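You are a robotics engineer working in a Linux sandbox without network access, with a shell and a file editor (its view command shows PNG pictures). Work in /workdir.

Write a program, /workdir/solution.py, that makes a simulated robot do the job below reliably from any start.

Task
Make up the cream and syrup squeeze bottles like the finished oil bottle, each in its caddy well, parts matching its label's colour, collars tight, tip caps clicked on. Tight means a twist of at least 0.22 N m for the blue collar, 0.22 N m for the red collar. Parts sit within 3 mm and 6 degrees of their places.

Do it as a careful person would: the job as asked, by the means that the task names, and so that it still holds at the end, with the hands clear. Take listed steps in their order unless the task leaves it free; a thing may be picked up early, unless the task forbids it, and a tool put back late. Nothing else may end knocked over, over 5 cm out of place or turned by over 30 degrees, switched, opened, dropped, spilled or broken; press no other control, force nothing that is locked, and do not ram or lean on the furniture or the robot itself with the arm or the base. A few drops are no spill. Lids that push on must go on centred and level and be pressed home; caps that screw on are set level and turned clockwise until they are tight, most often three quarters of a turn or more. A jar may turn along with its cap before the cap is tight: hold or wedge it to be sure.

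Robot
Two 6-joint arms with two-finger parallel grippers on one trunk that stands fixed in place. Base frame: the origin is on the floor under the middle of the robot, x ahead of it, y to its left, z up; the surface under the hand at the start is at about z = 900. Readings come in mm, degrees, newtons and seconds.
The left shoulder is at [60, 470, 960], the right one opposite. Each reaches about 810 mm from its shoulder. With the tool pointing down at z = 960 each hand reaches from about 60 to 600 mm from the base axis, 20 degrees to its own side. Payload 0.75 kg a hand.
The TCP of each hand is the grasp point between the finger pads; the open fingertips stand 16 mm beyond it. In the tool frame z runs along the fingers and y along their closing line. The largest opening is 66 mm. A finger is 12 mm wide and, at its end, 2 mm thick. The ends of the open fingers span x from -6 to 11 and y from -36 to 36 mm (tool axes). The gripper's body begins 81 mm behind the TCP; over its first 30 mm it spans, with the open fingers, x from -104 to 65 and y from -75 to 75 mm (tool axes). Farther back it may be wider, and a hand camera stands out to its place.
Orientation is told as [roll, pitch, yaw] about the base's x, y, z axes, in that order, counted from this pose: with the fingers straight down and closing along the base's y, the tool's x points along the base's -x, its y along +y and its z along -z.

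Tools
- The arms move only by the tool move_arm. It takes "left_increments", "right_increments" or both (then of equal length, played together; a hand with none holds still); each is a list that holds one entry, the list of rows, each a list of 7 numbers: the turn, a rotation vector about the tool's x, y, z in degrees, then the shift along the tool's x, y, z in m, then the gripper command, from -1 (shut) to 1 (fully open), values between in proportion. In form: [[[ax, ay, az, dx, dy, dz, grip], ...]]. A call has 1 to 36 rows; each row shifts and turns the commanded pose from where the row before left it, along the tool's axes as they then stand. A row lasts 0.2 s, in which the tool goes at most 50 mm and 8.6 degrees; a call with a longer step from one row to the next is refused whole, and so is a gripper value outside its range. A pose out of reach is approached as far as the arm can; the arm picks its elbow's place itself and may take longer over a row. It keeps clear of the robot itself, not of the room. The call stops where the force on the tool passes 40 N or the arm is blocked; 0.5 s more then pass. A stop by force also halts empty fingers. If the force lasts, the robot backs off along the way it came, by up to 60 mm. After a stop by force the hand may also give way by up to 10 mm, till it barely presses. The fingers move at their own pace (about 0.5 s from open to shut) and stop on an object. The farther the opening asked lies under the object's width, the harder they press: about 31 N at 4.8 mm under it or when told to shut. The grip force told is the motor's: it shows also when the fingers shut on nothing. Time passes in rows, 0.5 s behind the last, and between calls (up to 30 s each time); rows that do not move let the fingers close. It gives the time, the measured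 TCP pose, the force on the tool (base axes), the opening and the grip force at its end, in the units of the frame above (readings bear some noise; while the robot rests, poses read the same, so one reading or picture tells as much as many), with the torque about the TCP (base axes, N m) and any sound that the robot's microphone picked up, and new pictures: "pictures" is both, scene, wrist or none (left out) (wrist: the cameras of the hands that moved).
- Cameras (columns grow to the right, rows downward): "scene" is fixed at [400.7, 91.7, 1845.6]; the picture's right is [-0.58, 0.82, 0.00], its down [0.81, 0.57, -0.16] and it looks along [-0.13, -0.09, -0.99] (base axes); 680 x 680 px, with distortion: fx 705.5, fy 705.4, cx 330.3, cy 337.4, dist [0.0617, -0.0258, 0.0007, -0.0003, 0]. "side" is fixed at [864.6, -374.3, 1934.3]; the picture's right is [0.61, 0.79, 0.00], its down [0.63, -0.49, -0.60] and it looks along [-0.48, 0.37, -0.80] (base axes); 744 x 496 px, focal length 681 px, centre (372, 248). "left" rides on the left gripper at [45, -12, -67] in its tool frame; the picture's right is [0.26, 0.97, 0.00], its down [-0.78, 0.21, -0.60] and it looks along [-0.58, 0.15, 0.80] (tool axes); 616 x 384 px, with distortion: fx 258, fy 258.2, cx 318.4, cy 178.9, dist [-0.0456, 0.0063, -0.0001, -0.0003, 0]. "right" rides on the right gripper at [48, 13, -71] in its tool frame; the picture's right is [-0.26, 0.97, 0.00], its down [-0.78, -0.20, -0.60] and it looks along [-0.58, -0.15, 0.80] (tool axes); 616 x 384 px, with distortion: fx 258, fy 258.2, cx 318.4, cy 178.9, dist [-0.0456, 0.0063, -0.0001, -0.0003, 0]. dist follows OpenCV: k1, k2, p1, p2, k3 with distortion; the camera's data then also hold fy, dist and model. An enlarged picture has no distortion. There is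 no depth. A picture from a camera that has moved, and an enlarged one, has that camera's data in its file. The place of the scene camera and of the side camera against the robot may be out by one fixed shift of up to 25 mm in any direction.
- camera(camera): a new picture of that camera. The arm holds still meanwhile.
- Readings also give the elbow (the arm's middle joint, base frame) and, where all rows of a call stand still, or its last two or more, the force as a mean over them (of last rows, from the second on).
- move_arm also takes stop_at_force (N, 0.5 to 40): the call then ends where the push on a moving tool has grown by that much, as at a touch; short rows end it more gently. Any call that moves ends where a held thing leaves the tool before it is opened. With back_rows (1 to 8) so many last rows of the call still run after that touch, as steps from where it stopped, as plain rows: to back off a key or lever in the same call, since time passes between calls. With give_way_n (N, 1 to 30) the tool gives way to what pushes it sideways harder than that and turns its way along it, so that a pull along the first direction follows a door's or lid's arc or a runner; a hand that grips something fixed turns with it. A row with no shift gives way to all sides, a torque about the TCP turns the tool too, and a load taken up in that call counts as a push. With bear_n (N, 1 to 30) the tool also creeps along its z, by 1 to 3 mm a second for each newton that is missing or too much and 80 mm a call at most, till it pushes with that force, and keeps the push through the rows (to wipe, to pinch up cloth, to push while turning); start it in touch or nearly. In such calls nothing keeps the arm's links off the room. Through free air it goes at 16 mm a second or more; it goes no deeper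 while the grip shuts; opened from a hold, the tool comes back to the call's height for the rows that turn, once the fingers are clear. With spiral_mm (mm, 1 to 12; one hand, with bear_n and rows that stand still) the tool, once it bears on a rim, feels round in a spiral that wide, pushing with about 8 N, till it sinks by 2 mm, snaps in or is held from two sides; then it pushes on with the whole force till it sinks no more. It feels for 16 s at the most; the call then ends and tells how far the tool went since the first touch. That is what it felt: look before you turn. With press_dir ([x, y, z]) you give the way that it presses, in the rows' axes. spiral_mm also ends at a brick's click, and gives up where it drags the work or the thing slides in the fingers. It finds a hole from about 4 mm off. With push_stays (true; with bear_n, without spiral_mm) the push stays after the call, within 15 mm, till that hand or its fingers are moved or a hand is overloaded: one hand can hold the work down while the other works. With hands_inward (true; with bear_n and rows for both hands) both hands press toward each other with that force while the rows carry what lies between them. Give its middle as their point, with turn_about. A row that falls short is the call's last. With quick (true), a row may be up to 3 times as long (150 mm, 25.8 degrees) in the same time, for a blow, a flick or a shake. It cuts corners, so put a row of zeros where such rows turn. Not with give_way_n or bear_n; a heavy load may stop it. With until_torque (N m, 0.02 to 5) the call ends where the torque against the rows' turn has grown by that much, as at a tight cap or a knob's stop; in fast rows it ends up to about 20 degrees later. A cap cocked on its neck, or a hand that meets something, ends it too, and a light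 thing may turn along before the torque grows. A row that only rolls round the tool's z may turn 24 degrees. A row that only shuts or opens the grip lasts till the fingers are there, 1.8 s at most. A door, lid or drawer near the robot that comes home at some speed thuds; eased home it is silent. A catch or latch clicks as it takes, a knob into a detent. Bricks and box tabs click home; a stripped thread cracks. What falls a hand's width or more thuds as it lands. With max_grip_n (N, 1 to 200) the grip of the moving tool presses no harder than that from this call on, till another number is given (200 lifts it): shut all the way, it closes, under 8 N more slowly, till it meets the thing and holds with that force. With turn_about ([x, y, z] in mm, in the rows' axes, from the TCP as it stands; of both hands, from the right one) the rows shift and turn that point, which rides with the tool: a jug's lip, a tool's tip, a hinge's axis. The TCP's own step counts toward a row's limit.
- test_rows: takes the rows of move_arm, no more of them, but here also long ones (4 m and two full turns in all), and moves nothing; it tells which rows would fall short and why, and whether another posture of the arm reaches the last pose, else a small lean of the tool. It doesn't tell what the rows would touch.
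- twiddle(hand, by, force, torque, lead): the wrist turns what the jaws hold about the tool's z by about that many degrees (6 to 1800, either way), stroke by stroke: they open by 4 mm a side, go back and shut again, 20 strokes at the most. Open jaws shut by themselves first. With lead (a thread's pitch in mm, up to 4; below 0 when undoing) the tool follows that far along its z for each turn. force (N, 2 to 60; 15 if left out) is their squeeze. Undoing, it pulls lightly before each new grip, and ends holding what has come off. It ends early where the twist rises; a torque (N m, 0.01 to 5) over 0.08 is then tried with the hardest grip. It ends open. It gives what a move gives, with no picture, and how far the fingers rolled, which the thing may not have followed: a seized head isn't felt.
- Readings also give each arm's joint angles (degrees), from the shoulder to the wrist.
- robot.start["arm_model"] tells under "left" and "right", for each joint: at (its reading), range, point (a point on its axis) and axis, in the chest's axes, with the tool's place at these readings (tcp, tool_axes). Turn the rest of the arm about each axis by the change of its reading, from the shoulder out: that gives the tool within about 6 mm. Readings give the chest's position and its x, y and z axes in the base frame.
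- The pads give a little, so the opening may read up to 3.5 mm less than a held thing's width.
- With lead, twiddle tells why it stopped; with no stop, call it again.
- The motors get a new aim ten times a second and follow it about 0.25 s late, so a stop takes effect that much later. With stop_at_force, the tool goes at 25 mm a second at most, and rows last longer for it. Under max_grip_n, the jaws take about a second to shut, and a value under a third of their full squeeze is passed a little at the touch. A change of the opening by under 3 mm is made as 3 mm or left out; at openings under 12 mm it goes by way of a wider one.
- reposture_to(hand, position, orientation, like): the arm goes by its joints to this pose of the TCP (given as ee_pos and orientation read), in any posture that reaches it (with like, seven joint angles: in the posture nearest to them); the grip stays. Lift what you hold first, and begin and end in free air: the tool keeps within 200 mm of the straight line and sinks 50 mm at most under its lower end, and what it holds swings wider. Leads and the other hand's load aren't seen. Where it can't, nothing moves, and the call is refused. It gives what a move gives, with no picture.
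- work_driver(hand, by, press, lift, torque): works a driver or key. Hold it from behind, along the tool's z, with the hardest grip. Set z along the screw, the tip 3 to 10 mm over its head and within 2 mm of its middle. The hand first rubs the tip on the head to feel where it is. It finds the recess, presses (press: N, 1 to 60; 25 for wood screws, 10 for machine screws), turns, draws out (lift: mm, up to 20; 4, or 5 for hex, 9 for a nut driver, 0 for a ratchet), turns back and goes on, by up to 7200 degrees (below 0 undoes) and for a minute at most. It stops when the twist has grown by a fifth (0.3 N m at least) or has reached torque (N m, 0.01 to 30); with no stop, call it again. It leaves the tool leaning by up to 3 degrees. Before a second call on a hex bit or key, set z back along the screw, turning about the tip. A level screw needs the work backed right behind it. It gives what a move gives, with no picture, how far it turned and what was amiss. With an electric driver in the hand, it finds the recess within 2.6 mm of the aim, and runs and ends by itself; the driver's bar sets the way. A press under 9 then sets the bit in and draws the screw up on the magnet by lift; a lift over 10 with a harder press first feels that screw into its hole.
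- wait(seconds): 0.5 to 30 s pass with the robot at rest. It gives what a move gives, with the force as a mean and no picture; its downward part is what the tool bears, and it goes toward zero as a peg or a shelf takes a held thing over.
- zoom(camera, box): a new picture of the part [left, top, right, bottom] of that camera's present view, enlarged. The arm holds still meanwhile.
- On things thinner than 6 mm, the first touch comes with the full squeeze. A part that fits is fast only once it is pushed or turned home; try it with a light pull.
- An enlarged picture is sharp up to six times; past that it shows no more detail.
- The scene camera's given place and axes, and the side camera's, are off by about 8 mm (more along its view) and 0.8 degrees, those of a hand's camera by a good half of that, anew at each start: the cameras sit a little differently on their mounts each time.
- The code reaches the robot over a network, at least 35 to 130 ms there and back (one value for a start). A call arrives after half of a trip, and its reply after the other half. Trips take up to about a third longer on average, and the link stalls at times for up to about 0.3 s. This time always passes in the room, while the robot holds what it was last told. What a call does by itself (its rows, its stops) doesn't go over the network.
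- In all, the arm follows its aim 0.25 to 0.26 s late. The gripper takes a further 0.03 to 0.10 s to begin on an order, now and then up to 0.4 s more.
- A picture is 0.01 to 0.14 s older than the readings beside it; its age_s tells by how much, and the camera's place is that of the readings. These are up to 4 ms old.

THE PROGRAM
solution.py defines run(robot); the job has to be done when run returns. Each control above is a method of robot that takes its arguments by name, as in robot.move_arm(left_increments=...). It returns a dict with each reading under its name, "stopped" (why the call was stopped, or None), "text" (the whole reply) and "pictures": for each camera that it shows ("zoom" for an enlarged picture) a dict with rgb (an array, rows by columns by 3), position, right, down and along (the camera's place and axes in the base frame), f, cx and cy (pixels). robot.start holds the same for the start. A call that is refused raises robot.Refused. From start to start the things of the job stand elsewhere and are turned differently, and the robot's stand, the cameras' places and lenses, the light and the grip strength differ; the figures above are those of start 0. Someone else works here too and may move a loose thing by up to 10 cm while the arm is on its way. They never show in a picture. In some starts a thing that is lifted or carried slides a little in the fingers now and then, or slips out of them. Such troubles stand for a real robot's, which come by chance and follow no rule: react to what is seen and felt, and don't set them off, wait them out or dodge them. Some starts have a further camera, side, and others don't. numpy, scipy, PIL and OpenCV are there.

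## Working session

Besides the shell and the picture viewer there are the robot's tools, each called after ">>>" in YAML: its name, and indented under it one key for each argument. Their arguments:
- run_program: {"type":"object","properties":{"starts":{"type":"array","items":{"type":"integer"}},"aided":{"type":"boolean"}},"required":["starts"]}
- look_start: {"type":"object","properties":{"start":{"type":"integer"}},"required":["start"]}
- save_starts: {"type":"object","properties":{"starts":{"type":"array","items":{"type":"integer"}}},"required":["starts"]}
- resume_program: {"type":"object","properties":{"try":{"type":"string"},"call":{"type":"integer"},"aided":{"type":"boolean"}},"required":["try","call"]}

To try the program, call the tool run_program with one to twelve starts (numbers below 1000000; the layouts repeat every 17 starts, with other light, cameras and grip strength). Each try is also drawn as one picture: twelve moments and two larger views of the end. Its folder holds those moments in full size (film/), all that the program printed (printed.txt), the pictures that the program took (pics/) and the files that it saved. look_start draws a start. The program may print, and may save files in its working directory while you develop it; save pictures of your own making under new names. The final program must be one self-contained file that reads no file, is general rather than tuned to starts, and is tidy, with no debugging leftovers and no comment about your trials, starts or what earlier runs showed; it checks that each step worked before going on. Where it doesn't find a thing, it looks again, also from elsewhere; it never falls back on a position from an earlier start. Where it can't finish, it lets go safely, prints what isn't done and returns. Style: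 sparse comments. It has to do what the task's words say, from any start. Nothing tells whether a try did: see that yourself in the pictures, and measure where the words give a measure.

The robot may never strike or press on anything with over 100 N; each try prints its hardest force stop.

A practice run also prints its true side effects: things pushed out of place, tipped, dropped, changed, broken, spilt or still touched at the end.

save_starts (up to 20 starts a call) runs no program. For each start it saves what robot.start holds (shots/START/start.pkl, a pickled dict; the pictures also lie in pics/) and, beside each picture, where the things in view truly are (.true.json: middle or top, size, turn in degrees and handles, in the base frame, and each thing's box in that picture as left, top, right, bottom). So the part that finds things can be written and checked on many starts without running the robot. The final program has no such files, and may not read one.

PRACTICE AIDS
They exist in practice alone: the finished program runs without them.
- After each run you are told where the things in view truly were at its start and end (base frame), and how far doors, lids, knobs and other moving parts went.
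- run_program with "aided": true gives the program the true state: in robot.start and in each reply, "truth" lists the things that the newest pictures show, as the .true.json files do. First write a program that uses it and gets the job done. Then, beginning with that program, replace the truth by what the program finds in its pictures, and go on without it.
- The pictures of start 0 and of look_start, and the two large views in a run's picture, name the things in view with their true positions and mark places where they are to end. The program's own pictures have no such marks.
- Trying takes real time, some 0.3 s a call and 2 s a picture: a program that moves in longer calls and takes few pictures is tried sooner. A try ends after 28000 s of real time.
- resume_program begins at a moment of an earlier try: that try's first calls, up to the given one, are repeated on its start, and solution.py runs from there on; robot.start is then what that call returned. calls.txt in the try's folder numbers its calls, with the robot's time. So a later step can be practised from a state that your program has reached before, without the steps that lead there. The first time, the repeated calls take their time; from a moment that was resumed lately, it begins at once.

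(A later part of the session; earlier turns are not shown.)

```bash
cd /workdir && sed -n 620,1130p solution.py
```

```text
    _, score, _, corner = cv2.minMaxLoc(scores)
    middle = carry(pose, shape.middle)
    pixel = view.project(carry(inv(camera), middle)) + (np.array(corner) - reach) / zoom
    ray = camera[:3, :3] @ view.rays(pixel[None])[0]
    return score, shift(*camera[:3, 3] + ray * (middle[2] - camera[2, 3]) / min(ray[2], -0.05) - middle) @ pose


def unexplained(model, view, colour, ignored=()):
    """The map of a colour, without the places where known things show."""
    free = np.ones(view.size[::-1], np.uint8)
    for name, (shape, _, camera) in visible_bodies(model, view).items():
        if name not in ignored:
            points = carry(inv(camera), shape.rings)
            points[..., 2] = np.maximum(points[..., 2], 5)
            pixels = np.rint(view.project(points)).astype(np.int32)
            for k in shape.solid:
                cv2.fillConvexPoly(free, cv2.convexHull(pixels[k:k + 2].reshape(-1, 2)), 0)
    return view.maps[colour] * cv2.erode(free, np.ones((3, 3)))


def from_above(view, layer, camera, height):
    """A map redrawn on GRID at a height over the counter."""
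    points = carry(inv(camera), np.dstack([GRID, np.full(GRID.shape[:2], TABLE + height)]))
    points[..., 2] = np.maximum(points[..., 2], 1)
    return cv2.remap(layer, view.project(points).astype(np.float32), None, cv2.INTER_LINEAR)


def peaks(response, least, count):
    tops = np.argwhere((response == cv2.dilate(response, np.ones((7, 7)))) & (response > least))
    return [tuple(top) for top in tops[np.argsort(-response[tuple(tops.T)])[:count]]]


def part_candidates(view, layer, camera, shape, rests):
    """Scores and poses of a coloured thing on the counter, best first; rests are the ways it may lie."""
    plan = from_above(view, layer, camera, carry(rests[0], shape.middle)[2])
    sigma = shape.rings[..., 1].max() / 4
    found = []
    for top in peaks(cv2.GaussianBlur(plan, (0, 0), sigma) - 0.8 * cv2.GaussianBlur(plan, (0, 0), 2 * sigma), 0.06, 10):
        tries = [on_table(*GRID[top] - carry(rest, shape.middle)[:2]) @ rest for rest in rests]
        _, pose = max((match_silhouette(view, layer, camera, shape, pose) for pose in tries), key=lambda m: m[0])
        score, pose = match_silhouette(view, layer, camera, shape, pose)
        if score > 0.5 and all(norm(pose[:3, 3] - other[:3, 3]) > 8 for _, other in found):
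            found.append((score, pose))
    return sorted(found, key=lambda m: -m[0])[:3]


def caddy_candidates(view, camera):
    """Poses at which the picture's edges run along the rims of the caddy's top, best first."""
    plan = from_above(view, cv2.GaussianBlur(view.maps[PLAIN], (0, 0), 0.8), camera, CADDY_TOP)
    slope = cv2.Sobel(plan, -1, 1, 0) + 1j * cv2.Sobel(plan, -1, 0, 1)
    field = slope ** 2 / (abs(slope) ** 2 + 0.15)
    rims = np.array([SHAPES['caddy'].rings[-1], *SHAPES['caddy'].marks]) @ [1, 1j, 0]
    sides = (np.roll(rims, -1, 1) - rims).ravel()
    points = rims.ravel() + np.linspace(0, 1, 100)[:, None] * sides
    weights = np.conj(1j * sides) ** 2 / np.maximum(abs(sides), 1e-6) / abs(sides).sum() / len(points)
    yaws, scores = np.arange(0, 180, 4), []
    for spin in np.exp(1j * np.radians(yaws)):
        cells, kernel = np.rint(points * spin / GRID_STEP) + 35 + 35j, np.zeros((71, 71), complex)
        np.add.at(kernel, (cells.imag.astype(int), cells.real.astype(int)), weights / spin ** 2)
        scores.append(fftconvolve(field, kernel, 'same').real)
    return [on_table(*GRID[top], yaws[np.argmax(scores, 0)[top]]) for top in peaks(np.max(scores, 0), 0.2, 2)]


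def bare_spots(view, camera, front):
    """Well separated spots on bare counter beyond x = front, those nearest to the middle of the work first."""
    bare = from_above(view, 1 - view.maps[1:].max(0), camera, 0) > 0.6
    room = cv2.distanceTransform(np.pad(np.uint8(bare), 1), cv2.DIST_L2, 3)[1:-1, 1:-1] * GRID_STEP
    merit, spots = np.minimum(room, 70) - norm((GRID - [370, 0]) * [0.3, 0.1], axis=2), []
    merit[(room < 35) | (GRID[..., 0] < front)] = -np.inf
    while merit.max() > -np.inf and len(spots) < 20:
        spots.append(GRID.reshape(-1, 2)[merit.argmax()])
        merit[norm(GRID - spots[-1], axis=2) < 50] = -np.inf
    return spots


COLOURS = ('blue', 'red')
THINGS = ['caddy', 'green oil'] + [f'{c} {kind}' for kind in ('collar', 'nozzle', 'bottle', 'cap') for c in COLOURS]
UPRIGHT = {'bottle': [turn('z', yaw) for yaw in range(0, 90, 15)], 'oil': [turn('z', yaw) for yaw in range(0, 90, 15)]}
GOOD = 0.6


class Eyes:
    """Finds the things in pictures and keeps the model true to them."""

    def __init__(self, robot, model, arms):
        self.robot, self.model, self.arms = robot, model, arms
        self.sought, self.labels, self.blue_end = set(THINGS), {}, 0
        self.fixed = [camera for camera in ('scene', 'side') if camera in robot.start['pictures']]
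        for camera in self.fixed:
            model.put(camera, None, picture_pose(robot.start['pictures'][camera]), (0.8, 0.8, 0.8, 14, 14, 14))

    def held(self):
        return [arm.held for arm in self.arms.values()]

    def make_view(self, camera, picture, white=None):
        arm = self.arms.get(camera)
        joints = arm and (inverse(camera, picture_pose(picture) @ inv(arm.mount)), arm.opening)
        return View(camera, picture, joints, white)

    def wide(self, camera):
        return self.make_view(camera, self.robot.camera(camera=camera)['pictures'][camera])

    def close_up(self, view, points):
        """An enlargement of the part of a wide view in which the points lie."""
        pixels = view.project(carry(inv(self.model.pose(view.camera)), points))
        size = view.size * np.clip(1.25 * (np.ptp(pixels, axis=0) / view.size).max() + 0.07, 0.2, 1)
        middle = np.clip((pixels.min(0) + pixels.max(0)) / 2, size / 2, view.size - size / 2)
        box = np.r_[middle - size / 2, middle + size / 2].astype(int).tolist()
        picture = self.robot.zoom(camera=view.camera, box=box)['pictures']['zoom']
        return self.make_view(view.camera, picture, view.white)

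    def register(self, view, names):
        """Corrects the model by the things that show as expected. Gives these, and how exposed the others are."""
        failed = {}
        while True:
            fit = Fit(self.model, view, [name for name in names if name not in failed])
            quality = fit.run()
            worst = min(quality.values(), default=1)
            if worst >= GOOD:
                fit.accept()
                return set(quality), failed
            fit.reject()
            failed.update({name: fit.lines[name].share for name in quality if quality[name] < min(worst + 0.15, GOOD)})

    def known(self):
        return [name for name in THINGS if name not in self.sought]

    def find_fingers(self, side, views):
        """Fits the fingers in the brightest of the views, pixel by pixel, where nothing dark lies behind them."""
        picture = dict(views[-1].picture, rgb=np.max([view.picture['rgb'] for view in views], 0))
        seen, _ = self.register(self.make_view(side, picture), [f'{side} finger {sign}' for sign in (-1, 1)])
        return len(seen) == 2

    def align(self, views):
        """Corrects the model by those views in which most things show; tells whether there were any."""
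        used = []
        for view in views * 3:
            if view not in used:
                saved = self.model.snapshot()
                seen, failed = self.register(view, self.known())
                if len(seen) > len(failed) + 1:
                    used.append(view)
                else:
                    self.model.restore(saved)
        return bool(used)

    def bearers(self, name):
        parent = self.model.parent[name]
        return {parent} | self.bearers(parent) if parent in THINGS and parent != 'caddy' else set()

    def look(self, camera, *watched):
        """Corrects the model by a new picture and looks for what is missing; gives the things seen.

        The arms may hide things from the fixed cameras, so these cast doubt on watched things only.
        A part that shows vouches for those that bear it.
        """
        view = self.view = self.wide(camera)
        seen, failed = self.register(view, self.known())
        seen = seen.union(*map(self.bearers, seen))
        doubted = Fit(self.model, view, [name for name, share in failed.items() if name not in seen and (
            share > 0.2 if name in watched else share > 0.5 and view.arm and not self.model.parent[name])])
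        doubted.draw()
        filled = doubted.filled()
        self.sought.update(name for name in doubted.names if name in watched or name not in filled)
        seen |= self.search(view) | filled
        self.sought -= filled
        if not self.blue_end and 'caddy' in seen:
            self.read_labels(view)
        return seen

    def search_from_afar(self):
        for camera in self.fixed:
            if self.sought.difference(self.held()):
                self.look(camera)

    def confirm(self, view, name, pose):
        """Checks in an enlargement whether a thing has about this pose; if so, the model takes it."""
        model, kind = self.model, kind_of(name)
        saved, best, poses = model.snapshot(), None, lookalikes(kind, pose)
        close = self.close_up(view, np.concatenate([carry(p, SHAPES[kind].rings.reshape(-1, 3)) for p in poses]))
        turning = 8 if kind in UPRIGHT or lies(pose) else 2.5 * (kind == 'caddy')
        for pose in poses:
            if best and best[0] > 0.85 and not lies(pose):
                break
            model.add_thing(name, None, pose, (0, 0, turning, 150, 150, 0))
            pin(model, view, name, 4 if turning else 2)
            fit = Fit(model, close, [name])
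            quality = fit.run().get(name, 0)
            if quality > (best[0] if best else GOOD) and fit.lines[name].share > 0.5:
                fit.accept()
                best = quality, model.snapshot()
            model.restore(saved)
        if best:
            model.restore(best[1])
            model.loosen(name, (0, 0, 3 * (turning == 8), 0.7, 0.7, 0))
            self.sought.discard(name)
        return bool(best)

    def retrace(self, view, name):
        """Checks whether a thing shows close to where it was; if so, the model takes its new pose."""
        model, kind, saved = self.model, kind_of(name), self.model.snapshot()
        spin = 6 * (kind in ('bottle', 'oil', 'caddy') or lies(model.pose(name)))
        slide = 12 if kind == 'bottle' else 4
        model.loosen(name, (8, 8, spin, 4, 4, slide) if model.parent[name] else (0, 0, spin, 6, 6, 0))
        fit = Fit(model, view, [name])
        if fit.run().get(name, 0) > GOOD and fit.lines[name].share > 0.2:
            fit.accept()
            self.sought.discard(name)
        else:
            model.restore(saved)
        return name not in self.sought

    def candidates(self, view, name):
        """Poses on the counter that the thing may have, the likeliest first."""
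        model, kind, camera = self.model, kind_of(name), self.model.pose(view.camera)
        if kind == 'caddy':
            last = model.pose(name) if name in model.things else np.eye(4)
            return [pose @ turn('z', 180 * (pose[:3, 0] @ last[:3, 0] < 0)) for pose in caddy_candidates(view, camera)]
        loose = [other for other in self.sought if not model.parent.get(other)]
        layer = unexplained(model, view, colour_of(name), loose)
        found = part_candidates(view, layer, camera, SHAPES[kind], UPRIGHT.get(kind, [np.eye(4)]))
        if kind in FALLEN and name in model.things:
            found += part_candidates(view, layer, camera, SHAPES[kind], fallen_poses(kind, 15))
        return [pose for _, pose in sorted(found, key=lambda match: -match[0])]

    def search(self, view):
        """Looks for the things whose places are not known; gives those found."""
        wanted = [name for name in THINGS if name in self.sought]
        for name in wanted:
            if (view.arm and name in self.model.things and self.retrace(view, name)) or name in self.held():
                continue
            for pose in self.candidates(view, name):
                if self.confirm(view, name, pose):
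                    break
        return set(wanted) - self.sought

    def read_labels(self, view):
        """Notes the colours on the caddy's long faces, in front of each well, where this view shows them best."""
        bodies = visible_bodies(self.model, view)
        bodies.pop('caddy', None)
        camera, caddy = self.model.pose(view.camera), self.model.pose('caddy')
        for face, end in itertools.product((-1, 1), repeat=2):
            points = carry(caddy, label_points(face, end))
            sight = camera[:3, 3] - points.mean(0)
            sharpness = face * sight @ caddy[:3, 1] / norm(sight) ** 2 * view.f
            local = carry(inv(camera), points)
            pixels = view.project(local)
            free = view.shows(pixels) & (trace(bodies.values(), view.rays(pixels), 4)[0] > norm(local, axis=1))
            if free.mean() > 0.5 and sharpness > 1.2 * self.labels.get((face, end), (0.06, 0))[0]:
                close = view if sharpness > 0.25 else self.close_up(view, points)
                blue, red = (close.values(close.maps, close.project(local[free]), colour) for colour in (BLUE, RED))
                self.labels[face, end] = sharpness, np.mean(blue - red)

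    def vote(self):
        """How plainly the labels want the blue bottle toward the caddy's +x end; below 0 for the other end."""
        return sum(end * blueness for (_, end), (_, blueness) in self.labels.items())


def lookalikes(kind, pose):
    """The poses in which a thing's coloured part shows much as in this one."""
    if not lies(pose):
        return [pose @ turn('z', yaw) for yaw in ((0, 30, 60) if kind in UPRIGHT else (0, 0))]
    patch = shift(*carry(pose, np.array([0, 0, LABEL_MIDDLE]) if kind == 'bottle' else SHAPES[kind].middle))
    return [patch @ turn('z', yaw) @ inv(patch) @ pose for yaw in (0, 90, 180, 270)]


def label_points(face, end):
    return np.array([(end * x, 42.0 * face, z) for x in range(28, 70, 4) for z in range(11, 26, 2)])


# ---------------------------------------------------------------- free space

# A place is (x, y, z, heading, tilt): the fingers close level and lean from straight down toward the heading.

def hand_pose(places):
    places = np.asarray(places, float)
    pose = np.zeros(places.shape[:-1] + (4, 4))
    pose[..., :3, :3] = swung(np.radians(places[..., 3]), np.radians(180 - places[..., 4]))
    pose[..., :3, 3], pose[..., 3, 3] = places[..., :3], 1
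    return pose


def raised(place, up=0.0, back=0.0):
    """One place or many, moved upward and backward along the fingers."""
    return np.concatenate([place[..., :3] + [0, 0, up] - back * hand_pose(place)[..., :3, 2], place[..., 3:]], -1)


def between(places, step=20.0, angle=5.0):
    path = [np.array(places[:1])]
    for a, b in zip(places, places[1:]):
        count = int(np.ceil(max(norm(b[:3] - a[:3]) / step, norm(b[3:] - a[3:]) / angle, 1)))
        path.append(np.linspace(a, b, count + 1)[1:])
    return np.concatenate(path)


def paced(side, path):
    """The path with more places where the shoulder would have to turn fast."""
    rows = np.r_[0, np.cumsum(np.maximum(abs(np.diff(inverse(side, hand_pose(path))[:, 1])) / 1.8, 1))]
    return np.array([np.interp(np.linspace(0, rows[-1], int(np.ceil(rows[-1])) + 1), rows, v) for v in path.T]).T


def hand_balls(side, opening):
    """The hand as balls (x, y, z, radius) in the tool frame."""
    balls = [(x, s * (opening / 2 + y), z, 0)
             for z, xs, ys in ((16, (-3, 9), (0, 3)), (4, (-7, 12), (1, 8)), (-8, (-11, 14), (2, 14)),
                               (-20, (-15, 0, 16), (3, 20)), (-35, (-21, 0, 22), (4, 33)),
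                               (-50, (-27, 0, 28), (4, 37)), (-66, (-27, 0, 28), (4, 37)))
             for x in xs for y in ys for s in (-1, 1)]
    balls += [(x, y, -93, 15) for x in (-14, 14) for y in np.linspace(-62, 62, 7)]
    balls += [(54, 14 * SIGN[side], -80, 18), (42, 7 * SIGN[side], -97, 15), (-48, 0, -117, 24), (-80, 0, -117, 32)]
    return np.array(balls + [(0, 0, z, 36) for z in (-130, -165, -200)], float)


# Upright prisms (half length, half width, corner radius, height) that enclose each kind of thing.
PRISMS = {'caddy': [(92, 42, 6, 36)], 'bottle': [(23.6, 23.6, 9.5, 106), (15, 15, 15, 124)],
          'nozzle': [(14, 14, 14, 11), (8, 8, 8, 32), (4, 4, 4, 50)], 'collar': [(19.3, 19.3, 19.3, 16)],
          'cap': [(7.4, 7.4, 7.4, 18)], 'oil': [(23.6, 23.6, 9.5, 106), (19.3, 19.3, 19.3, 130), (8, 8, 8, 170)]}
# Whatever stands on the counter unseen is taken to fit into this prism.
CLUTTER = (550, 0, 0, 300, 700, 1, 1055)


def prisms(kind, pose):
    """Rows of x, y, yaw, half length, half width, corner radius and top."""
    if lies(pose):
        shape = SHAPES[kind]
        half = shape.rings[..., 1].max()
        return [(*carry(pose, shape.middle)[:2], bearing(pose[:3, 2]), shape.height / 2, half, 1, TABLE + 2 * half)]
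    return [(*pose[:2, 3], bearing(pose[:3, 0]), a, b, r, pose[2, 3] + top) for a, b, r, top in PRISMS[kind]]


def distances(points, obstacles):
    """Distance from each point to the nearest prism."""
    x, y, yaw, a, b, r, top = np.reshape(obstacles, (-1, 7)).T
    c, s = np.cos(np.radians(yaw)), np.sin(np.radians(yaw))
    dx, dy = points[..., :1] - x, points[..., 1:2] - y
    u, v = abs(c * dx + s * dy) - a + r, abs(c * dy - s * dx) - b + r
    beside = np.hypot(np.maximum(u, 0), np.maximum(v, 0)) + np.minimum(np.maximum(u, v), 0) - r
    above = points[..., 2:3] - top
    gap = np.hypot(np.maximum(beside, 0), np.maximum(above, 0)) + np.minimum(np.maximum(beside, above), 0)
    return gap.min(-1, initial=99.0)


def ease(side, places):
    """How many degrees the arm keeps, at each place, from its limits and from its straight elbow and wrist."""
    q = inverse(side, hand_pose(places))
    spare = np.minimum(q - [-120, -75, 40, -125, 14, -165], [120, 66, 160, 125, 117, 165] - q).min(-1)
    return np.minimum(spare, 90 - abs(places[..., 4]))


def clearance(side, places, balls, obstacles):
    """How many mm the balls and the forearm keep from the obstacles, and the hand's body from the counter."""
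    poses = hand_pose(places)
    points = np.einsum('nij,kj->nki', poses[:, :3, :3], balls[:, :3]) + poses[:, None, :3, 3]
    q = np.radians(inverse(side, poses))
    slope, swing = q[:, 1] + q[:, 2], SIGN[side] * q[:, 0]
    forearm = np.c_[np.sin(slope) * np.cos(swing), np.sin(slope) * np.sin(swing), np.cos(slope)]
    wrist = poses[:, :3, 3] - HAND * poses[:, :3, 2]
    arm = wrist[:, None] - forearm[:, None] * np.arange(40, 201, 40)[:, None]
    gaps = np.minimum(distances(points, obstacles), points[..., 2] - TABLE + 15 * (balls[:, 3] == 0)) - balls[:, 3]
    return np.minimum(gaps.min(1), distances(arm, obstacles).min(1) - 32)


def route(side, start, goal, balls, obstacles):
    """The shortest roomy path of places from start to goal, or None."""
    def cost(corners):
        path = between(corners, 15)
        if ease(side, path).min() < min(0, ends_ease):
            return np.inf
        poses = hand_pose(path)
        floor = (poses[:, 2, :3] @ balls[:, :3].T - balls[:, 3]).min(1) + path[:, 2] - TABLE
        room = np.minimum(clearance(side, path, balls, obstacles), floor)
        away = np.minimum(norm(path[:, :3] - start[:3], axis=1), norm(path[:, :3] - goal[:3], axis=1))
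        if (room < np.minimum(min(room[0], room[-1], 5) - 2 + away / 6, 10)).any():
            return np.inf
        return len(path) + (np.maximum(28 - room, 0) ** 2).sum() / 60

    ends_ease = ease(side, np.array([start, goal])).min() - 0.5
    choices = [[start, goal]]
    for height in np.arange(min(start[2], goal[2]) + 20, 1220, 25):
        choices.append([start, raised(start, max(height - start[2], 0)), raised(goal, max(height - goal[2], 0)), goal])
    costs = [cost(corners) for corners in choices]
    for attempt in range(600):
        if attempt >= 40 and min(costs) < np.inf:
            break
        lifts = [raised(end, RANDOM.uniform(0, max(1170 - end[2], 20))) for end in (start, goal)]
        middle = lifts[0] + (lifts[1] - lifts[0]) * RANDOM.uniform(0.2, 0.8)
        middle[:2] += (shoulder(side)[:2] - middle[:2]) * RANDOM.uniform(-0.1, 0.4) + RANDOM.normal(0, 30, 2)
        middle[2:4] += RANDOM.uniform(0, 100), RANDOM.normal(0, 10)
        if attempt >= 40:
            middle[4] += (10 - middle[4]) * RANDOM.uniform()
        choices.append([start, lifts[0], middle, lifts[1], goal])
        costs.append(cost(choices[-1]))
    return choices[np.argmin(costs)] if min(costs) < np.inf else None


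def vantage(side, mount, point, facing, obstacles):
    """The merit and place, of many random free ones, from which a hand's camera best shows a surface at a point."""
    places = RANDOM.uniform((150, -550, 1080, -180, -45), (620, 550, 1250, 180, 60), (60000, 5))
    places[:, 3] += bearing((places[:, :3] - shoulder(side)).T)
    cameras = hand_pose(places) @ mount
    sight = cameras[:, :3, 3] - point
    x, y, z = np.einsum('nji,nj->in', cameras[:, :3, :3], -sight)
    merit = sight @ facing / norm(sight, axis=1) ** 2 * (abs(x) < 0.9 * z) * (abs(y) < 0.55 * z)
    for k in np.argsort(-merit * (ease(side, places) > 8))[:100]:
        line = point + sight[k] * np.linspace(0.25, 1, 20)[:, None]
        room = clearance(side, places[k:k + 1], hand_balls(side, 66), obstacles + [CLUTTER])
        if merit[k] > 0 and ease(side, places[k]) > 8 and room > 20 and distances(line, obstacles).min() > 3:
            return merit[k], places[k]
    return 0, None


# ---------------------------------------------------------------- arm

class Trouble(Exception):
    """A step did not go as meant."""


def friction(q, way):
    """How many degrees each joint's command must lead it while it turns this way (1 or -1 for each)."""
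    slopes = np.sin(np.radians([q[1], q[1] + q[2], q[1] + q[2] + q[4]]))
    reach = (ELBOW_OFFSET + slopes @ [UPPER_ARM, FOREARM, HAND] - 450) / 100
    sag = [0.05, -1 - 0.32 * reach, -0.1, -0.1, 0.1 - 0.7 * slopes[2], 0.05]
    return sag + way * np.array([0.08, 0.92 + 0.15 * reach, 0.18, 0.06, 0.13, 0.08])


class Arm:
    """Steers one arm to true poses, allowing for its calibration and for the friction in its joints."""

    FLEX = (0.15, 0.15, 0.15, 0.8, 0.8, 0.8)

    def __init__(self, robot, model, side):
        self.robot, self.model, self.side, self.snapped = robot, model, side, False
        self.read(robot.start)
        self.way, self.bias, self.trim, self.in_step = np.ones(6), np.zeros((2, 6)), np.zeros(6), True
        self.command, self.grip = forward(side, self.q + [0, -0.8, 0, 0, 0, 0]), 1.0
        self.place = np.r_[self.reading[:3, 3], robot.start[side + '_orientation'][2], 0]
        self.mount = inv(self.reading) @ picture_pose(robot.start['pictures'][side])
        self.held, self.hold, self.pivot = None, None, np.zeros(3)
        model.add_arm(side, self.mount)
        model.set_arm(side, self.q, self.opening)

    def read(self, reply):
        self.opening = reply[self.side + '_grip_width']
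        self.force, self.torque = (np.array(reply[self.side + key]) for key in ('_ft_force', '_wrist_torque'))
        self.snapped |= bool(re.search('heard.*(snap|click)', reply.get('text', '')))
        self.reading = shift(*reply[self.side + '_ee_pos'])
        self.reading[:3, :3] = Rotation.from_euler(
            'xyz', reply[self.side + '_orientation'], degrees=True).as_matrix() @ np.diag([-1.0, 1, -1])
        self.q = inverse(self.side, self.reading)

    def pose(self):
        return self.model.tool_at(self.side, self.q)

    def grip_tilt(self):
        """The hand's tilt when the held thing is upright."""
        axis = self.model.local(self.held)[:3, 2]
        return np.degrees(np.arctan2(-axis[0], -axis[2]))

    def lead(self, q):
        return friction(q, self.way) + np.where(self.way > 0, self.bias[1], self.bias[0]) + self.trim

    def send(self, poses):
        rows = []
        for pose in poses:
            turning, moving = turn_between(self.command, pose), pose[:3, 3] - self.command[:3, 3]
            count = int(max(norm(turning) / 8, norm(moving) / 45)) + 1
            for _ in range(count):
                rows.append([*turning / count, *self.command[:3, :3].T @ moving / count / 1000, self.grip])
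                self.command = shift(*moving / count) @ self.command
                self.command[:3, :3] = self.command[:3, :3] @ Rotation.from_rotvec(
                    turning / count, degrees=True).as_matrix()
        for k in range(0, len(rows), 36):
            reply = self.robot.move_arm(**{self.side + '_increments': [np.array(rows[k:k + 36]).tolist()]})
            self.read(reply)
            self.model.set_arm(self.side, self.q, self.opening)
            if reply['stopped']:
                self.halt(reply['stopped'])
        if norm(self.command[:3, 3] - self.reading[:3, 3]) > 70:
            self.halt('the arm fell short')

    def halt(self, reason):
        """After a stop the robot's command is known only to lie near the reading."""
        pose = self.pose()
        heading = bearing(pose[:3, 1]) - 90
        self.place = np.r_[pose[:3, 3], self.place[3] + wrap(heading - self.place[3]), 180 - lean(pose)]
        self.command, self.in_step = forward(self.side, self.q + friction(self.q, 0)), False
        raise Trouble(reason)

    def joints_near(self, place, last):
        """Joints for a place. The shoulder has much play, so the tool tilts a little before that turns back."""
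        pose = hand_pose(place)
        q = self.model.joints_for(self.side, pose)
        if (q[1] - last[1]) * self.way[1] < 0:
            tilted = pose @ shift(*self.pivot) @ turn('y', 1) @ shift(*-self.pivot)
            slack = inverse(self.side, tilted) - inverse(self.side, pose)
            if abs(last[1] - q[1]) < 0.8 * abs(slack[1]):
                q += slack * (last[1] - q[1]) / slack[1]
        return q

    def follow(self, places, touching=False, learn=True, brisk=False):
        """Goes through the places, one row each, and learns from the miss.

        While touching, the height is left to the touch, and what is learnt holds only as long as that lasts.
        On brisk moves the shoulder, which lags, is told a row early when it has to lift.
        """
        q, aims = self.q, []
        if touching:
            self.model.loosen(self.side + ' tool', self.FLEX)
        elif self.trim.any():
            self.model.forget(self.side + ' tool', self.FLEX)
        self.trim *= touching
```

```bash
cd /workdir && sed -n 1130,1500p solution.py
```

```text
        self.trim *= touching
        for place in places:
            last, q = q, self.joints_near(place, q)
            self.way = np.where(abs(q - last) > 0.03, np.sign(q - last), self.way)
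            aims.append(q + self.lead(q))
        if brisk:
            for aim, following in zip(aims, aims[1:]):
                aim[1] = min(aim[1], following[1])
        self.place = np.array(places[-1], float)
        self.send([forward(self.side, aim) for aim in aims + aims[-1:] * (1 + (len(aims) > 4))])
        if not self.in_step:
            self.command, self.in_step = forward(self.side, self.q + self.lead(self.q)), len(aims) > 2
        elif touching:
            q = inverse(self.side, shift(z=-self.miss()[2]) @ forward(self.side, q))
            self.trim += np.clip(0.7 * (q - self.q), -1, 1)
        elif learn:
            own = np.array([self.way < 0, self.way > 0])
            self.bias += np.clip(0.7 * (q - self.q), -1, 1) * np.where(own, 1, [1, 0.5, 1, 1, 1, 1])

    def miss(self):
        """From where the pivot is to where it should be."""
        return carry(hand_pose(self.place), self.pivot) - carry(self.pose(), self.pivot)

    def move(self, place, step=10.0, touching=False):
        self.follow(between([self.place, place], step)[1:], touching)

    def settle(self, place):
        for tolerance in np.arange(1.3, 4, 0.4):
            self.move(place)
            if norm(self.miss() * [1, 1, 0.5]) < tolerance:
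                return
        raise Trouble('the hand does not come to its place')

    def bear_down(self, angle):
        """Presses on what the tool touches by leading the shoulder by so many degrees; the other joints hold."""
        q = self.model.joints_for(self.side, hand_pose(self.place))
        self.way[[1, 2, 4]] = 1
        self.trim += np.clip(0.7 * (q - self.q), -1, 1)
        self.trim[1] = angle
        self.send([forward(self.side, q + self.lead(q))] * 2)

        last, self.grip = self.grip, float(np.clip(opening / 33 - 1, -1, 1))
        if self.grip != last or abs(self.opening - opening) > 3:
            self.send([self.command])


# ---------------------------------------------------------------- planning

PARTS = ('bottle', 'nozzle', 'collar', 'cap')
# The height of the seat in the part below and, over that, where the part is clear, enters its fit and may be let go.
FIT = {kind: SimpleNamespace(seat=seat, clear=clear, entry=entry, drop=drop) for kind, seat, clear, entry, drop in [
    ('bottle', 8.0, 28, 28, 7), ('nozzle', 115.2, 9, 9, 3.5), ('collar', 118.9, 46, 10, 3), ('cap', 36.6, 13, 13, 5)]}
COLLAR_TIGHT, PITCH = 112.9, 3.0
NEEDED_TWIST, AMPLE_TWIST = 0.22, 0.4
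PAD = np.array([1.5, 0, 10.5])
TILTS = np.array([21, 28, 35, 42, 49, 56, 63.0])
NO_WAY = 1000.0


def make_grip(height, width, yaw=None, cost=0, gap=23, pad=PAD, tilts=TILTS, turns=np.arange(-84, 85, 12.0)):
    """A way to hold a thing; tilts count from its axis, yaw from the sides of a square one, turns from the arm."""
    return SimpleNamespace(height=height, width=width, opening=min(width + gap, 66), yaw=yaw, cost=cost, pad=pad,
                           tilts=tilts, turns=turns if yaw is None else np.array([-90.0, 0, 90]))


GRIPS = {'nozzle': [make_grip(22, 15)], 'collar': [make_grip(11.5, 37.3)], 'cap': [make_grip(12.5, 13.8)],
         'bottle': [make_grip(78.5, 46.6, 0)] + [make_grip(118, 27.6, yaw, 30) for yaw in range(0, 90, 15)]}
ANY_WAY = dict(tilts=np.arange(-178, 180, 8.0), turns=np.arange(-160, 161, 20.0))
RIGHTING = {'nozzle': [make_grip(22, 15, **ANY_WAY)], 'cap': [make_grip(11, 13.8, **ANY_WAY)],
            'bottle': [make_grip(60, 46.6, 0, **ANY_WAY)]}
STROKE = make_grip(11.5, 37.3, gap=15)
PRESS = make_grip(17.8, 0, gap=0, pad=np.array([7.5, 0, 16]))


def seat_of(name, blue_end):
    """The thing in which a part belongs, and its pose there."""
    colour, kind = name.split()
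    if kind == 'bottle':
        return 'caddy', shift(WELL_X * (blue_end if colour == 'blue' else -blue_end), 0, FIT[kind].seat)
    return colour + (' nozzle' if kind == 'cap' else ' bottle'), shift(z=FIT[kind].seat)


def obstacles_of(poses, but=None):
    return [prism for name, pose in poses.items() if name != but for prism in prisms(kind_of(name), pose)]


def grip_places(grip, pose, headings, tilts):
    """Places at which the pads hold a thing, at the headings nearest to these that suit its sides."""
    if lies(pose):
        headings = headings + wrap(bearing(pose[:3, 2]) - headings, 180)
        tilts = wrap(tilts - pitch(pose, headings))
    elif grip.yaw is not None:
        headings = headings + wrap(bearing(pose[:3, 0]) + grip.yaw - headings, 90)
    places = np.stack(np.broadcast_arrays(0.0, 0.0, 0.0, headings, tilts), -1)
    places[..., :3] = carry(pose, np.array([0, 0, grip.height])) - hand_pose(places)[..., :3, :3] @ grip.pad
    return places


def strain(side, places, moves, opening, obstacles):
    """How awkward each place is, with its (up, back) displacements; NO_WAY where it can't be done."""
    stations = np.array([raised(places, *move).reshape(-1, 5) for move in moves])
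    spare = ease(side, stations).min(0)
    room, balls = np.zeros(len(spare)), hand_balls(side, opening)
    near = [prism for prism in obstacles if norm(prism[:2] - stations[0, 0, :2]) < 330]
    if (spare > 0).any():
        room[spare > 0] = np.min([clearance(side, row[spare > 0], balls, near) for row in stations], 0)
    cost = np.maximum(16 - room, 0) ** 2 / 12 + np.maximum(14 - spare, 0) ** 2 / 30
    return np.where(room > 3, cost, NO_WAY).reshape(places.shape[:-1])


WAY_IN = [(0, 0), (0, 22), (0, 45)]


def best_headings(side, grip, pose, lift, obstacles):
    """For each tilt, the cost and heading of the best grip on a thing that is lifted from or lowered to pose."""
    radial = bearing(pose[:3, 3] - shoulder(side))
    places = grip_places(grip, pose, radial + (np.array([-90, 90]) if lies(pose) else grip.turns), grip.tilts[:, None])
    cost = strain(side, places, WAY_IN + [(lift, 0)], grip.opening, obstacles)
    cost += ((places[..., 3] - radial) / 45) ** 2 + ((abs(places[..., 4]) - 34) / 14) ** 2
    return cost.min(1), places[0, cost.argmin(1), 3]


def plan_transfer(kind, source, target, obstacles, grips=None):
    """The arm, grip, tilt and headings with which a thing is best taken from source to target."""
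    best = SimpleNamespace(cost=np.inf)
    for grip, side in itertools.product(grips or (RIGHTING if lies(source) else GRIPS)[kind], SIGN):
        if grip.cost < best.cost:
            take, take_heading = best_headings(side, grip, source, 25, obstacles)
            put, put_heading = best_headings(side, grip, target, FIT[kind].clear + 14, obstacles)
            k = np.argmin(take + put)
            plan = SimpleNamespace(cost=take[k] + put[k] + grip.cost, side=side, grip=grip, tilt=grip.tilts[k],
                                   take=take_heading[k], put=put_heading[k], spot=None)
            best = min(best, plan, key=lambda plan: plan.cost)
    return best


def room_for(kind, pose, obstacles):
    return distances(carry(pose, np.linspace((0, 0, 0), (0, 0, SHAPES[kind].height), 4)), obstacles).min()


def free_poses(kind, spots, obstacles, fallen):
    """Poses at the spots that are still free, square to the nearer arm; for a fallen thing also lying ones."""
    poses = [on_table(*spot, bearing(spot - shoulder('left' if spot[1] > 0 else 'right')[:2])) @ rest
             for spot in spots for rest in [np.eye(4)] + (fallen_poses(kind, 90) if fallen else [])]
    return [pose for pose in poses if room_for(kind, pose, obstacles) > 42]


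def plan_relay(kind, source, target, obstacles, later, spots):
    """A transfer to the spot from which the target is best reached among the later obstacles."""
    best = SimpleNamespace(cost=NO_WAY)
    for pose in free_poses(kind, spots, obstacles, lies(source)):
        if best.cost > 25:
            plan = plan_transfer(kind, source, pose, obstacles)
            if plan.cost + 15 < best.cost:
                plan.cost, plan.spot = plan.cost + 15 + plan_transfer(kind, pose, target, later).cost, pose
                best = min(best, plan, key=lambda plan: plan.cost)
    return best


def plan_move(kind, source, target, obstacles, spots):
    """A transfer to the target or, where two are easier than one, to a spot on the counter."""
    best = plan_transfer(kind, source, target, obstacles)
    if best.cost > 35:
        best = min(best, plan_relay(kind, source, target, obstacles, obstacles, spots), key=lambda plan: plan.cost)
    return best


def plan_strokes(pose, obstacles):
    """The arm, tilt and headings, from first to last, for the longest easy strokes on a collar."""
    best = SimpleNamespace(cost=NO_WAY)
    for side in SIGN:
        headings = bearing(pose[:3, 3] - shoulder(side)) + np.arange(90, -91, -10.0)
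        places = grip_places(STROKE, pose, headings, TILTS[:, None])
        cost = strain(side, places, [(0, 0), (COLLAR_TIGHT - FIT['collar'].seat, 0)], STROKE.opening, obstacles)
        way_in = strain(side, places, WAY_IN, STROKE.opening, obstacles)
        for k, (i, j) in itertools.product(range(len(TILTS)), itertools.combinations(range(len(headings)), 2)):
            total = (cost[k, i:j + 1].max() + way_in[k, i:j + 1].min() + 70 / (j - i) + ((TILTS[k] - 34) / 14) ** 2
                     + abs(i + j - 18) / 8)
            if 2 <= j - i <= 10 and total < best.cost:
                best = SimpleNamespace(cost=total, side=side, tilt=TILTS[k], first=headings[i], last=headings[j],
                                       entry=headings[i + way_in[k, i:j + 1].argmin()])
    return best


def plan_job(poses, blue_end, spots):
    """The easiest order of the parts, those that it would shut in, and the poses of all things at the end."""
    plans = []
    for first, second in (COLOURS, COLOURS[::-1]):
        for position in (4, 1):
            order = [f'{first} {kind}' for kind in PARTS] + [f'{second} {kind}' for kind in PARTS[1:]]
            order.insert(position, second + ' bottle')
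            total, blocked, later = 0, [], dict(poses)
            for name in order:
                parent, seat = seat_of(name, blue_end)
                kind, obstacles = kind_of(name), obstacles_of(later, name)
                later[name] = later[parent] @ seat
                cost = plan_move(kind, poses[name], later[name], obstacles, spots[:6]).cost
                if cost > 60 and kind != 'bottle':
                    blocked.append(name)
                    cost = 60
                total += cost + (plan_strokes(later[name], obstacles).cost if kind == 'collar' else 0)
            plans.append((total, order, blocked, later))
    return min(plans, key=lambda plan: plan[0])[1:]


# ---------------------------------------------------------------- hands

PARK = (230, 450, 1160, 0, 10)
STATIONS = [(210, 270, 1160, -20, 30), (260, 90, 1135, 5, 30), (420, 340, 1160, -80, 25)]
SPIRAL = [(1.5 + k / 6) * np.array([np.cos(k), np.sin(k), 0, 0.6 * np.sin(2.4 * k), 0]) for k in range(16)]


def mirrored(side, place):
    """A place of the left hand, for either hand."""
    return np.array(place, float) * [1, -SIGN[side], 1, -SIGN[side], 1]


def in_seat(offset, height, tilt):
    return norm(offset[:2, 3]) < 5 and offset[2, 3] < height and lean(offset) < tilt


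class Hands:
    """Moves the arms, one at a time, among the things that the eyes keep track of."""

    def __init__(self, robot):
        self.model = Model()
        self.arms = {side: Arm(robot, self.model, side) for side in SIGN}
        self.eyes = Eyes(robot, self.model, self.arms)

    def poses(self):
        model, held = self.model, self.eyes.held()
        return {name: model.pose(name) for name in THINGS if name in model.things and name not in held}

    def obstacles(self, but=None):
        return obstacles_of(self.poses(), but)

    def balls(self, arm):
        balls = hand_balls(arm.side, arm.opening)
        if arm.held:
            points = carry(self.model.local(arm.held), self.model.things[arm.held][0].rings[:, ::4].reshape(-1, 3))
            balls = np.r_[balls, np.pad(points, ((0, 0), (0, 1)))]
        return balls

    def roomy(self, arm, place, room=12):
        return ease(arm.side, place) > 2 and clearance(arm.side, place[None], self.balls(arm), self.obstacles()) > room

    def travel(self, arm, goal):
        def way(start, end):
            return route(arm.side, start, end, self.balls(arm), self.obstacles())

        park = mirrored(arm.side, PARK)
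        corners = way(arm.place, goal)
        legs = [corners] if corners else [way(arm.place, park), way(park, goal)]
        if not all(legs):
            raise Trouble('there is no free way for the arm')
        arm.follow(paced(arm.side, between(sum(legs, []), 18 if arm.held else 25))[1:], brisk=True)

    def park(self, *but):
        for side, arm in self.arms.items():
            if side not in but and norm(arm.place - mirrored(side, PARK)) > 1:
                self.travel(arm, mirrored(side, PARK))

    def use(self, side):
        self.park(side)
        return self.arms[side]

    def look_from(self, side, place, *watched):
        self.travel(self.use(side), place)
        return self.eyes.look(side, *watched)

    def look_at(self, point, facing, *watched):
        """Looks at a surface with whichever hand's camera can show it best; gives the things seen."""
        merit, place, side = max(((*vantage(side, arm.mount, point, facing, self.obstacles()), side)
                                  for side, arm in self.arms.items()), key=lambda choice: choice[0])
        return self.look_from(side, place, *watched) if merit else set()

    def look(self, arm, name, *watched):
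        """Looks with the arm's camera and makes sure that the named thing shows and that nothing is missing."""
        seen = self.eyes.look(arm.side, name, *watched)
        self.eyes.search_from_afar()
        missing = ({name} - seen - {None}) | self.eyes.sought
        if missing:
            raise Trouble(f'the {min(missing)} does not show where it should')
        return seen

    def reach(self, arm, name, grip, place):
        """Brings the fingers to a thing, looking on the way; place() tells where they belong."""
        planned, arm.pivot = place(), grip.pad

        def check():
            if (norm(place() - planned) > 12
                    or strain(arm.side, place(), WAY_IN, grip.opening, self.obstacles(name)) >= NO_WAY):
                raise Trouble(f'the way to the {name} has changed')

        if clearance(arm.side, arm.place[None], hand_balls(arm.side, grip.opening), self.obstacles()) > 8:
            arm.set_grip(grip.opening)
        for back in (120, 85):
            if self.roomy(arm, raised(place(), back=back)) and norm(place() - arm.place) > 60:
                self.travel(arm, raised(place(), back=back))
                self.look(arm, None)
                break
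        for _ in range(3):
            check()
            self.travel(arm, raised(place(), back=45))
            arm.set_grip(grip.opening)
            self.model.loosen(name, (0, 0, 0, 0.5, 0.5, 0))
            self.look(arm, name)
            if norm(raised(place(), back=45) - arm.place) < 8:
                break
        check()
        for back in (20, 8):
            arm.move(raised(place(), back=back))
        arm.settle(place())

    def take(self, arm, name, plan):
        model, grip = self.model, plan.grip
        self.reach(arm, name, grip, lambda: grip_places(grip, model.pose(name), plan.take, plan.tilt))
        arm.set_grip(0)
        if abs(arm.opening - grip.width) > 2.5:
            self.eyes.sought.add(name)
            raise Trouble(f'the fingers did not close on the {name}')
        local = inv(arm.pose()) @ model.pose(name)
        local[1, 3] -= carry(local, np.array([0, 0, grip.height]))[1]
        model.add_thing(name, arm.side + ' tool', local, (2, 2, 2 * (grip.yaw is not None), 1.5, 1.5, 1.5))
        arm.held, arm.hold = name, grip
        arm.move(raised(arm.place, 25), 6)
        self.watch_held(arm, 0)

    def aim(self, arm, pose, heading):
        """The place near this heading at which the held thing has this pose."""
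        local = self.model.local(arm.held)
        place = np.array([0, 0, 0, heading, wrap(arm.grip_tilt() - pitch(pose, heading))])
        if kind_of(arm.held) == 'bottle' and not lies(pose):
            place[3] += wrap(bearing(pose[:3, 0]) - bearing((hand_pose(place) @ local)[:3, 0]), 90)
        place[:3] = pose[:3, 3] - (hand_pose(place) @ local)[:3, 3]
        return place

    def allow_slide(self, arm, slide):
        """The held thing may have slid by about so many mm or degrees."""
        self.model.loosen(arm.held, slide * np.array([1, 1, kind_of(arm.held) == 'bottle', 0.7, 0.7, 0.7]))
        arm.pivot = self.model.local(arm.held)[:3, 3]

    def jostle(self, name):
        """Work on a part may have rocked its bottle in the well, or nudged the caddy."""
        self.model.loosen('caddy', (0, 0, 0.3, 0.3, 0.3, 0))
        if kind_of(name) != 'bottle':
            self.model.loosen(name.split()[0] + ' bottle', (0.7, 0.7, 0.7, 0.3, 0.3, 0))

    def watch_held(self, arm, slide, *watched):
        self.allow_slide(arm, slide)
        seen = self.look(arm, arm.held, *watched)
        if abs(carry(inv(self.model.local(arm.held)), PAD)[2] - arm.hold.height) > 15:
            raise Trouble(f'the {arm.held} has slid in the fingers')
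        return seen

    def lower(self, arm, heading, parent, seat):
        """Carries the held part to its seat and lowers it in."""
        model, name = self.model, arm.held
        fit, base = FIT[kind_of(name)], parent.replace('nozzle', 'bottle')

        def over(height):
            return self.aim(arm, model.pose(parent) @ seat @ shift(z=height), heading)

        def offset():
            return inv(model.pose(parent) @ seat) @ model.pose(name)

        def sink(place):
            """Goes down to the place, feeling round if the part catches on the rim; tells whether it got there."""
            for nudge in [0, *SPIRAL]:
                arm.move(place + nudge, 4, touching=True)
```

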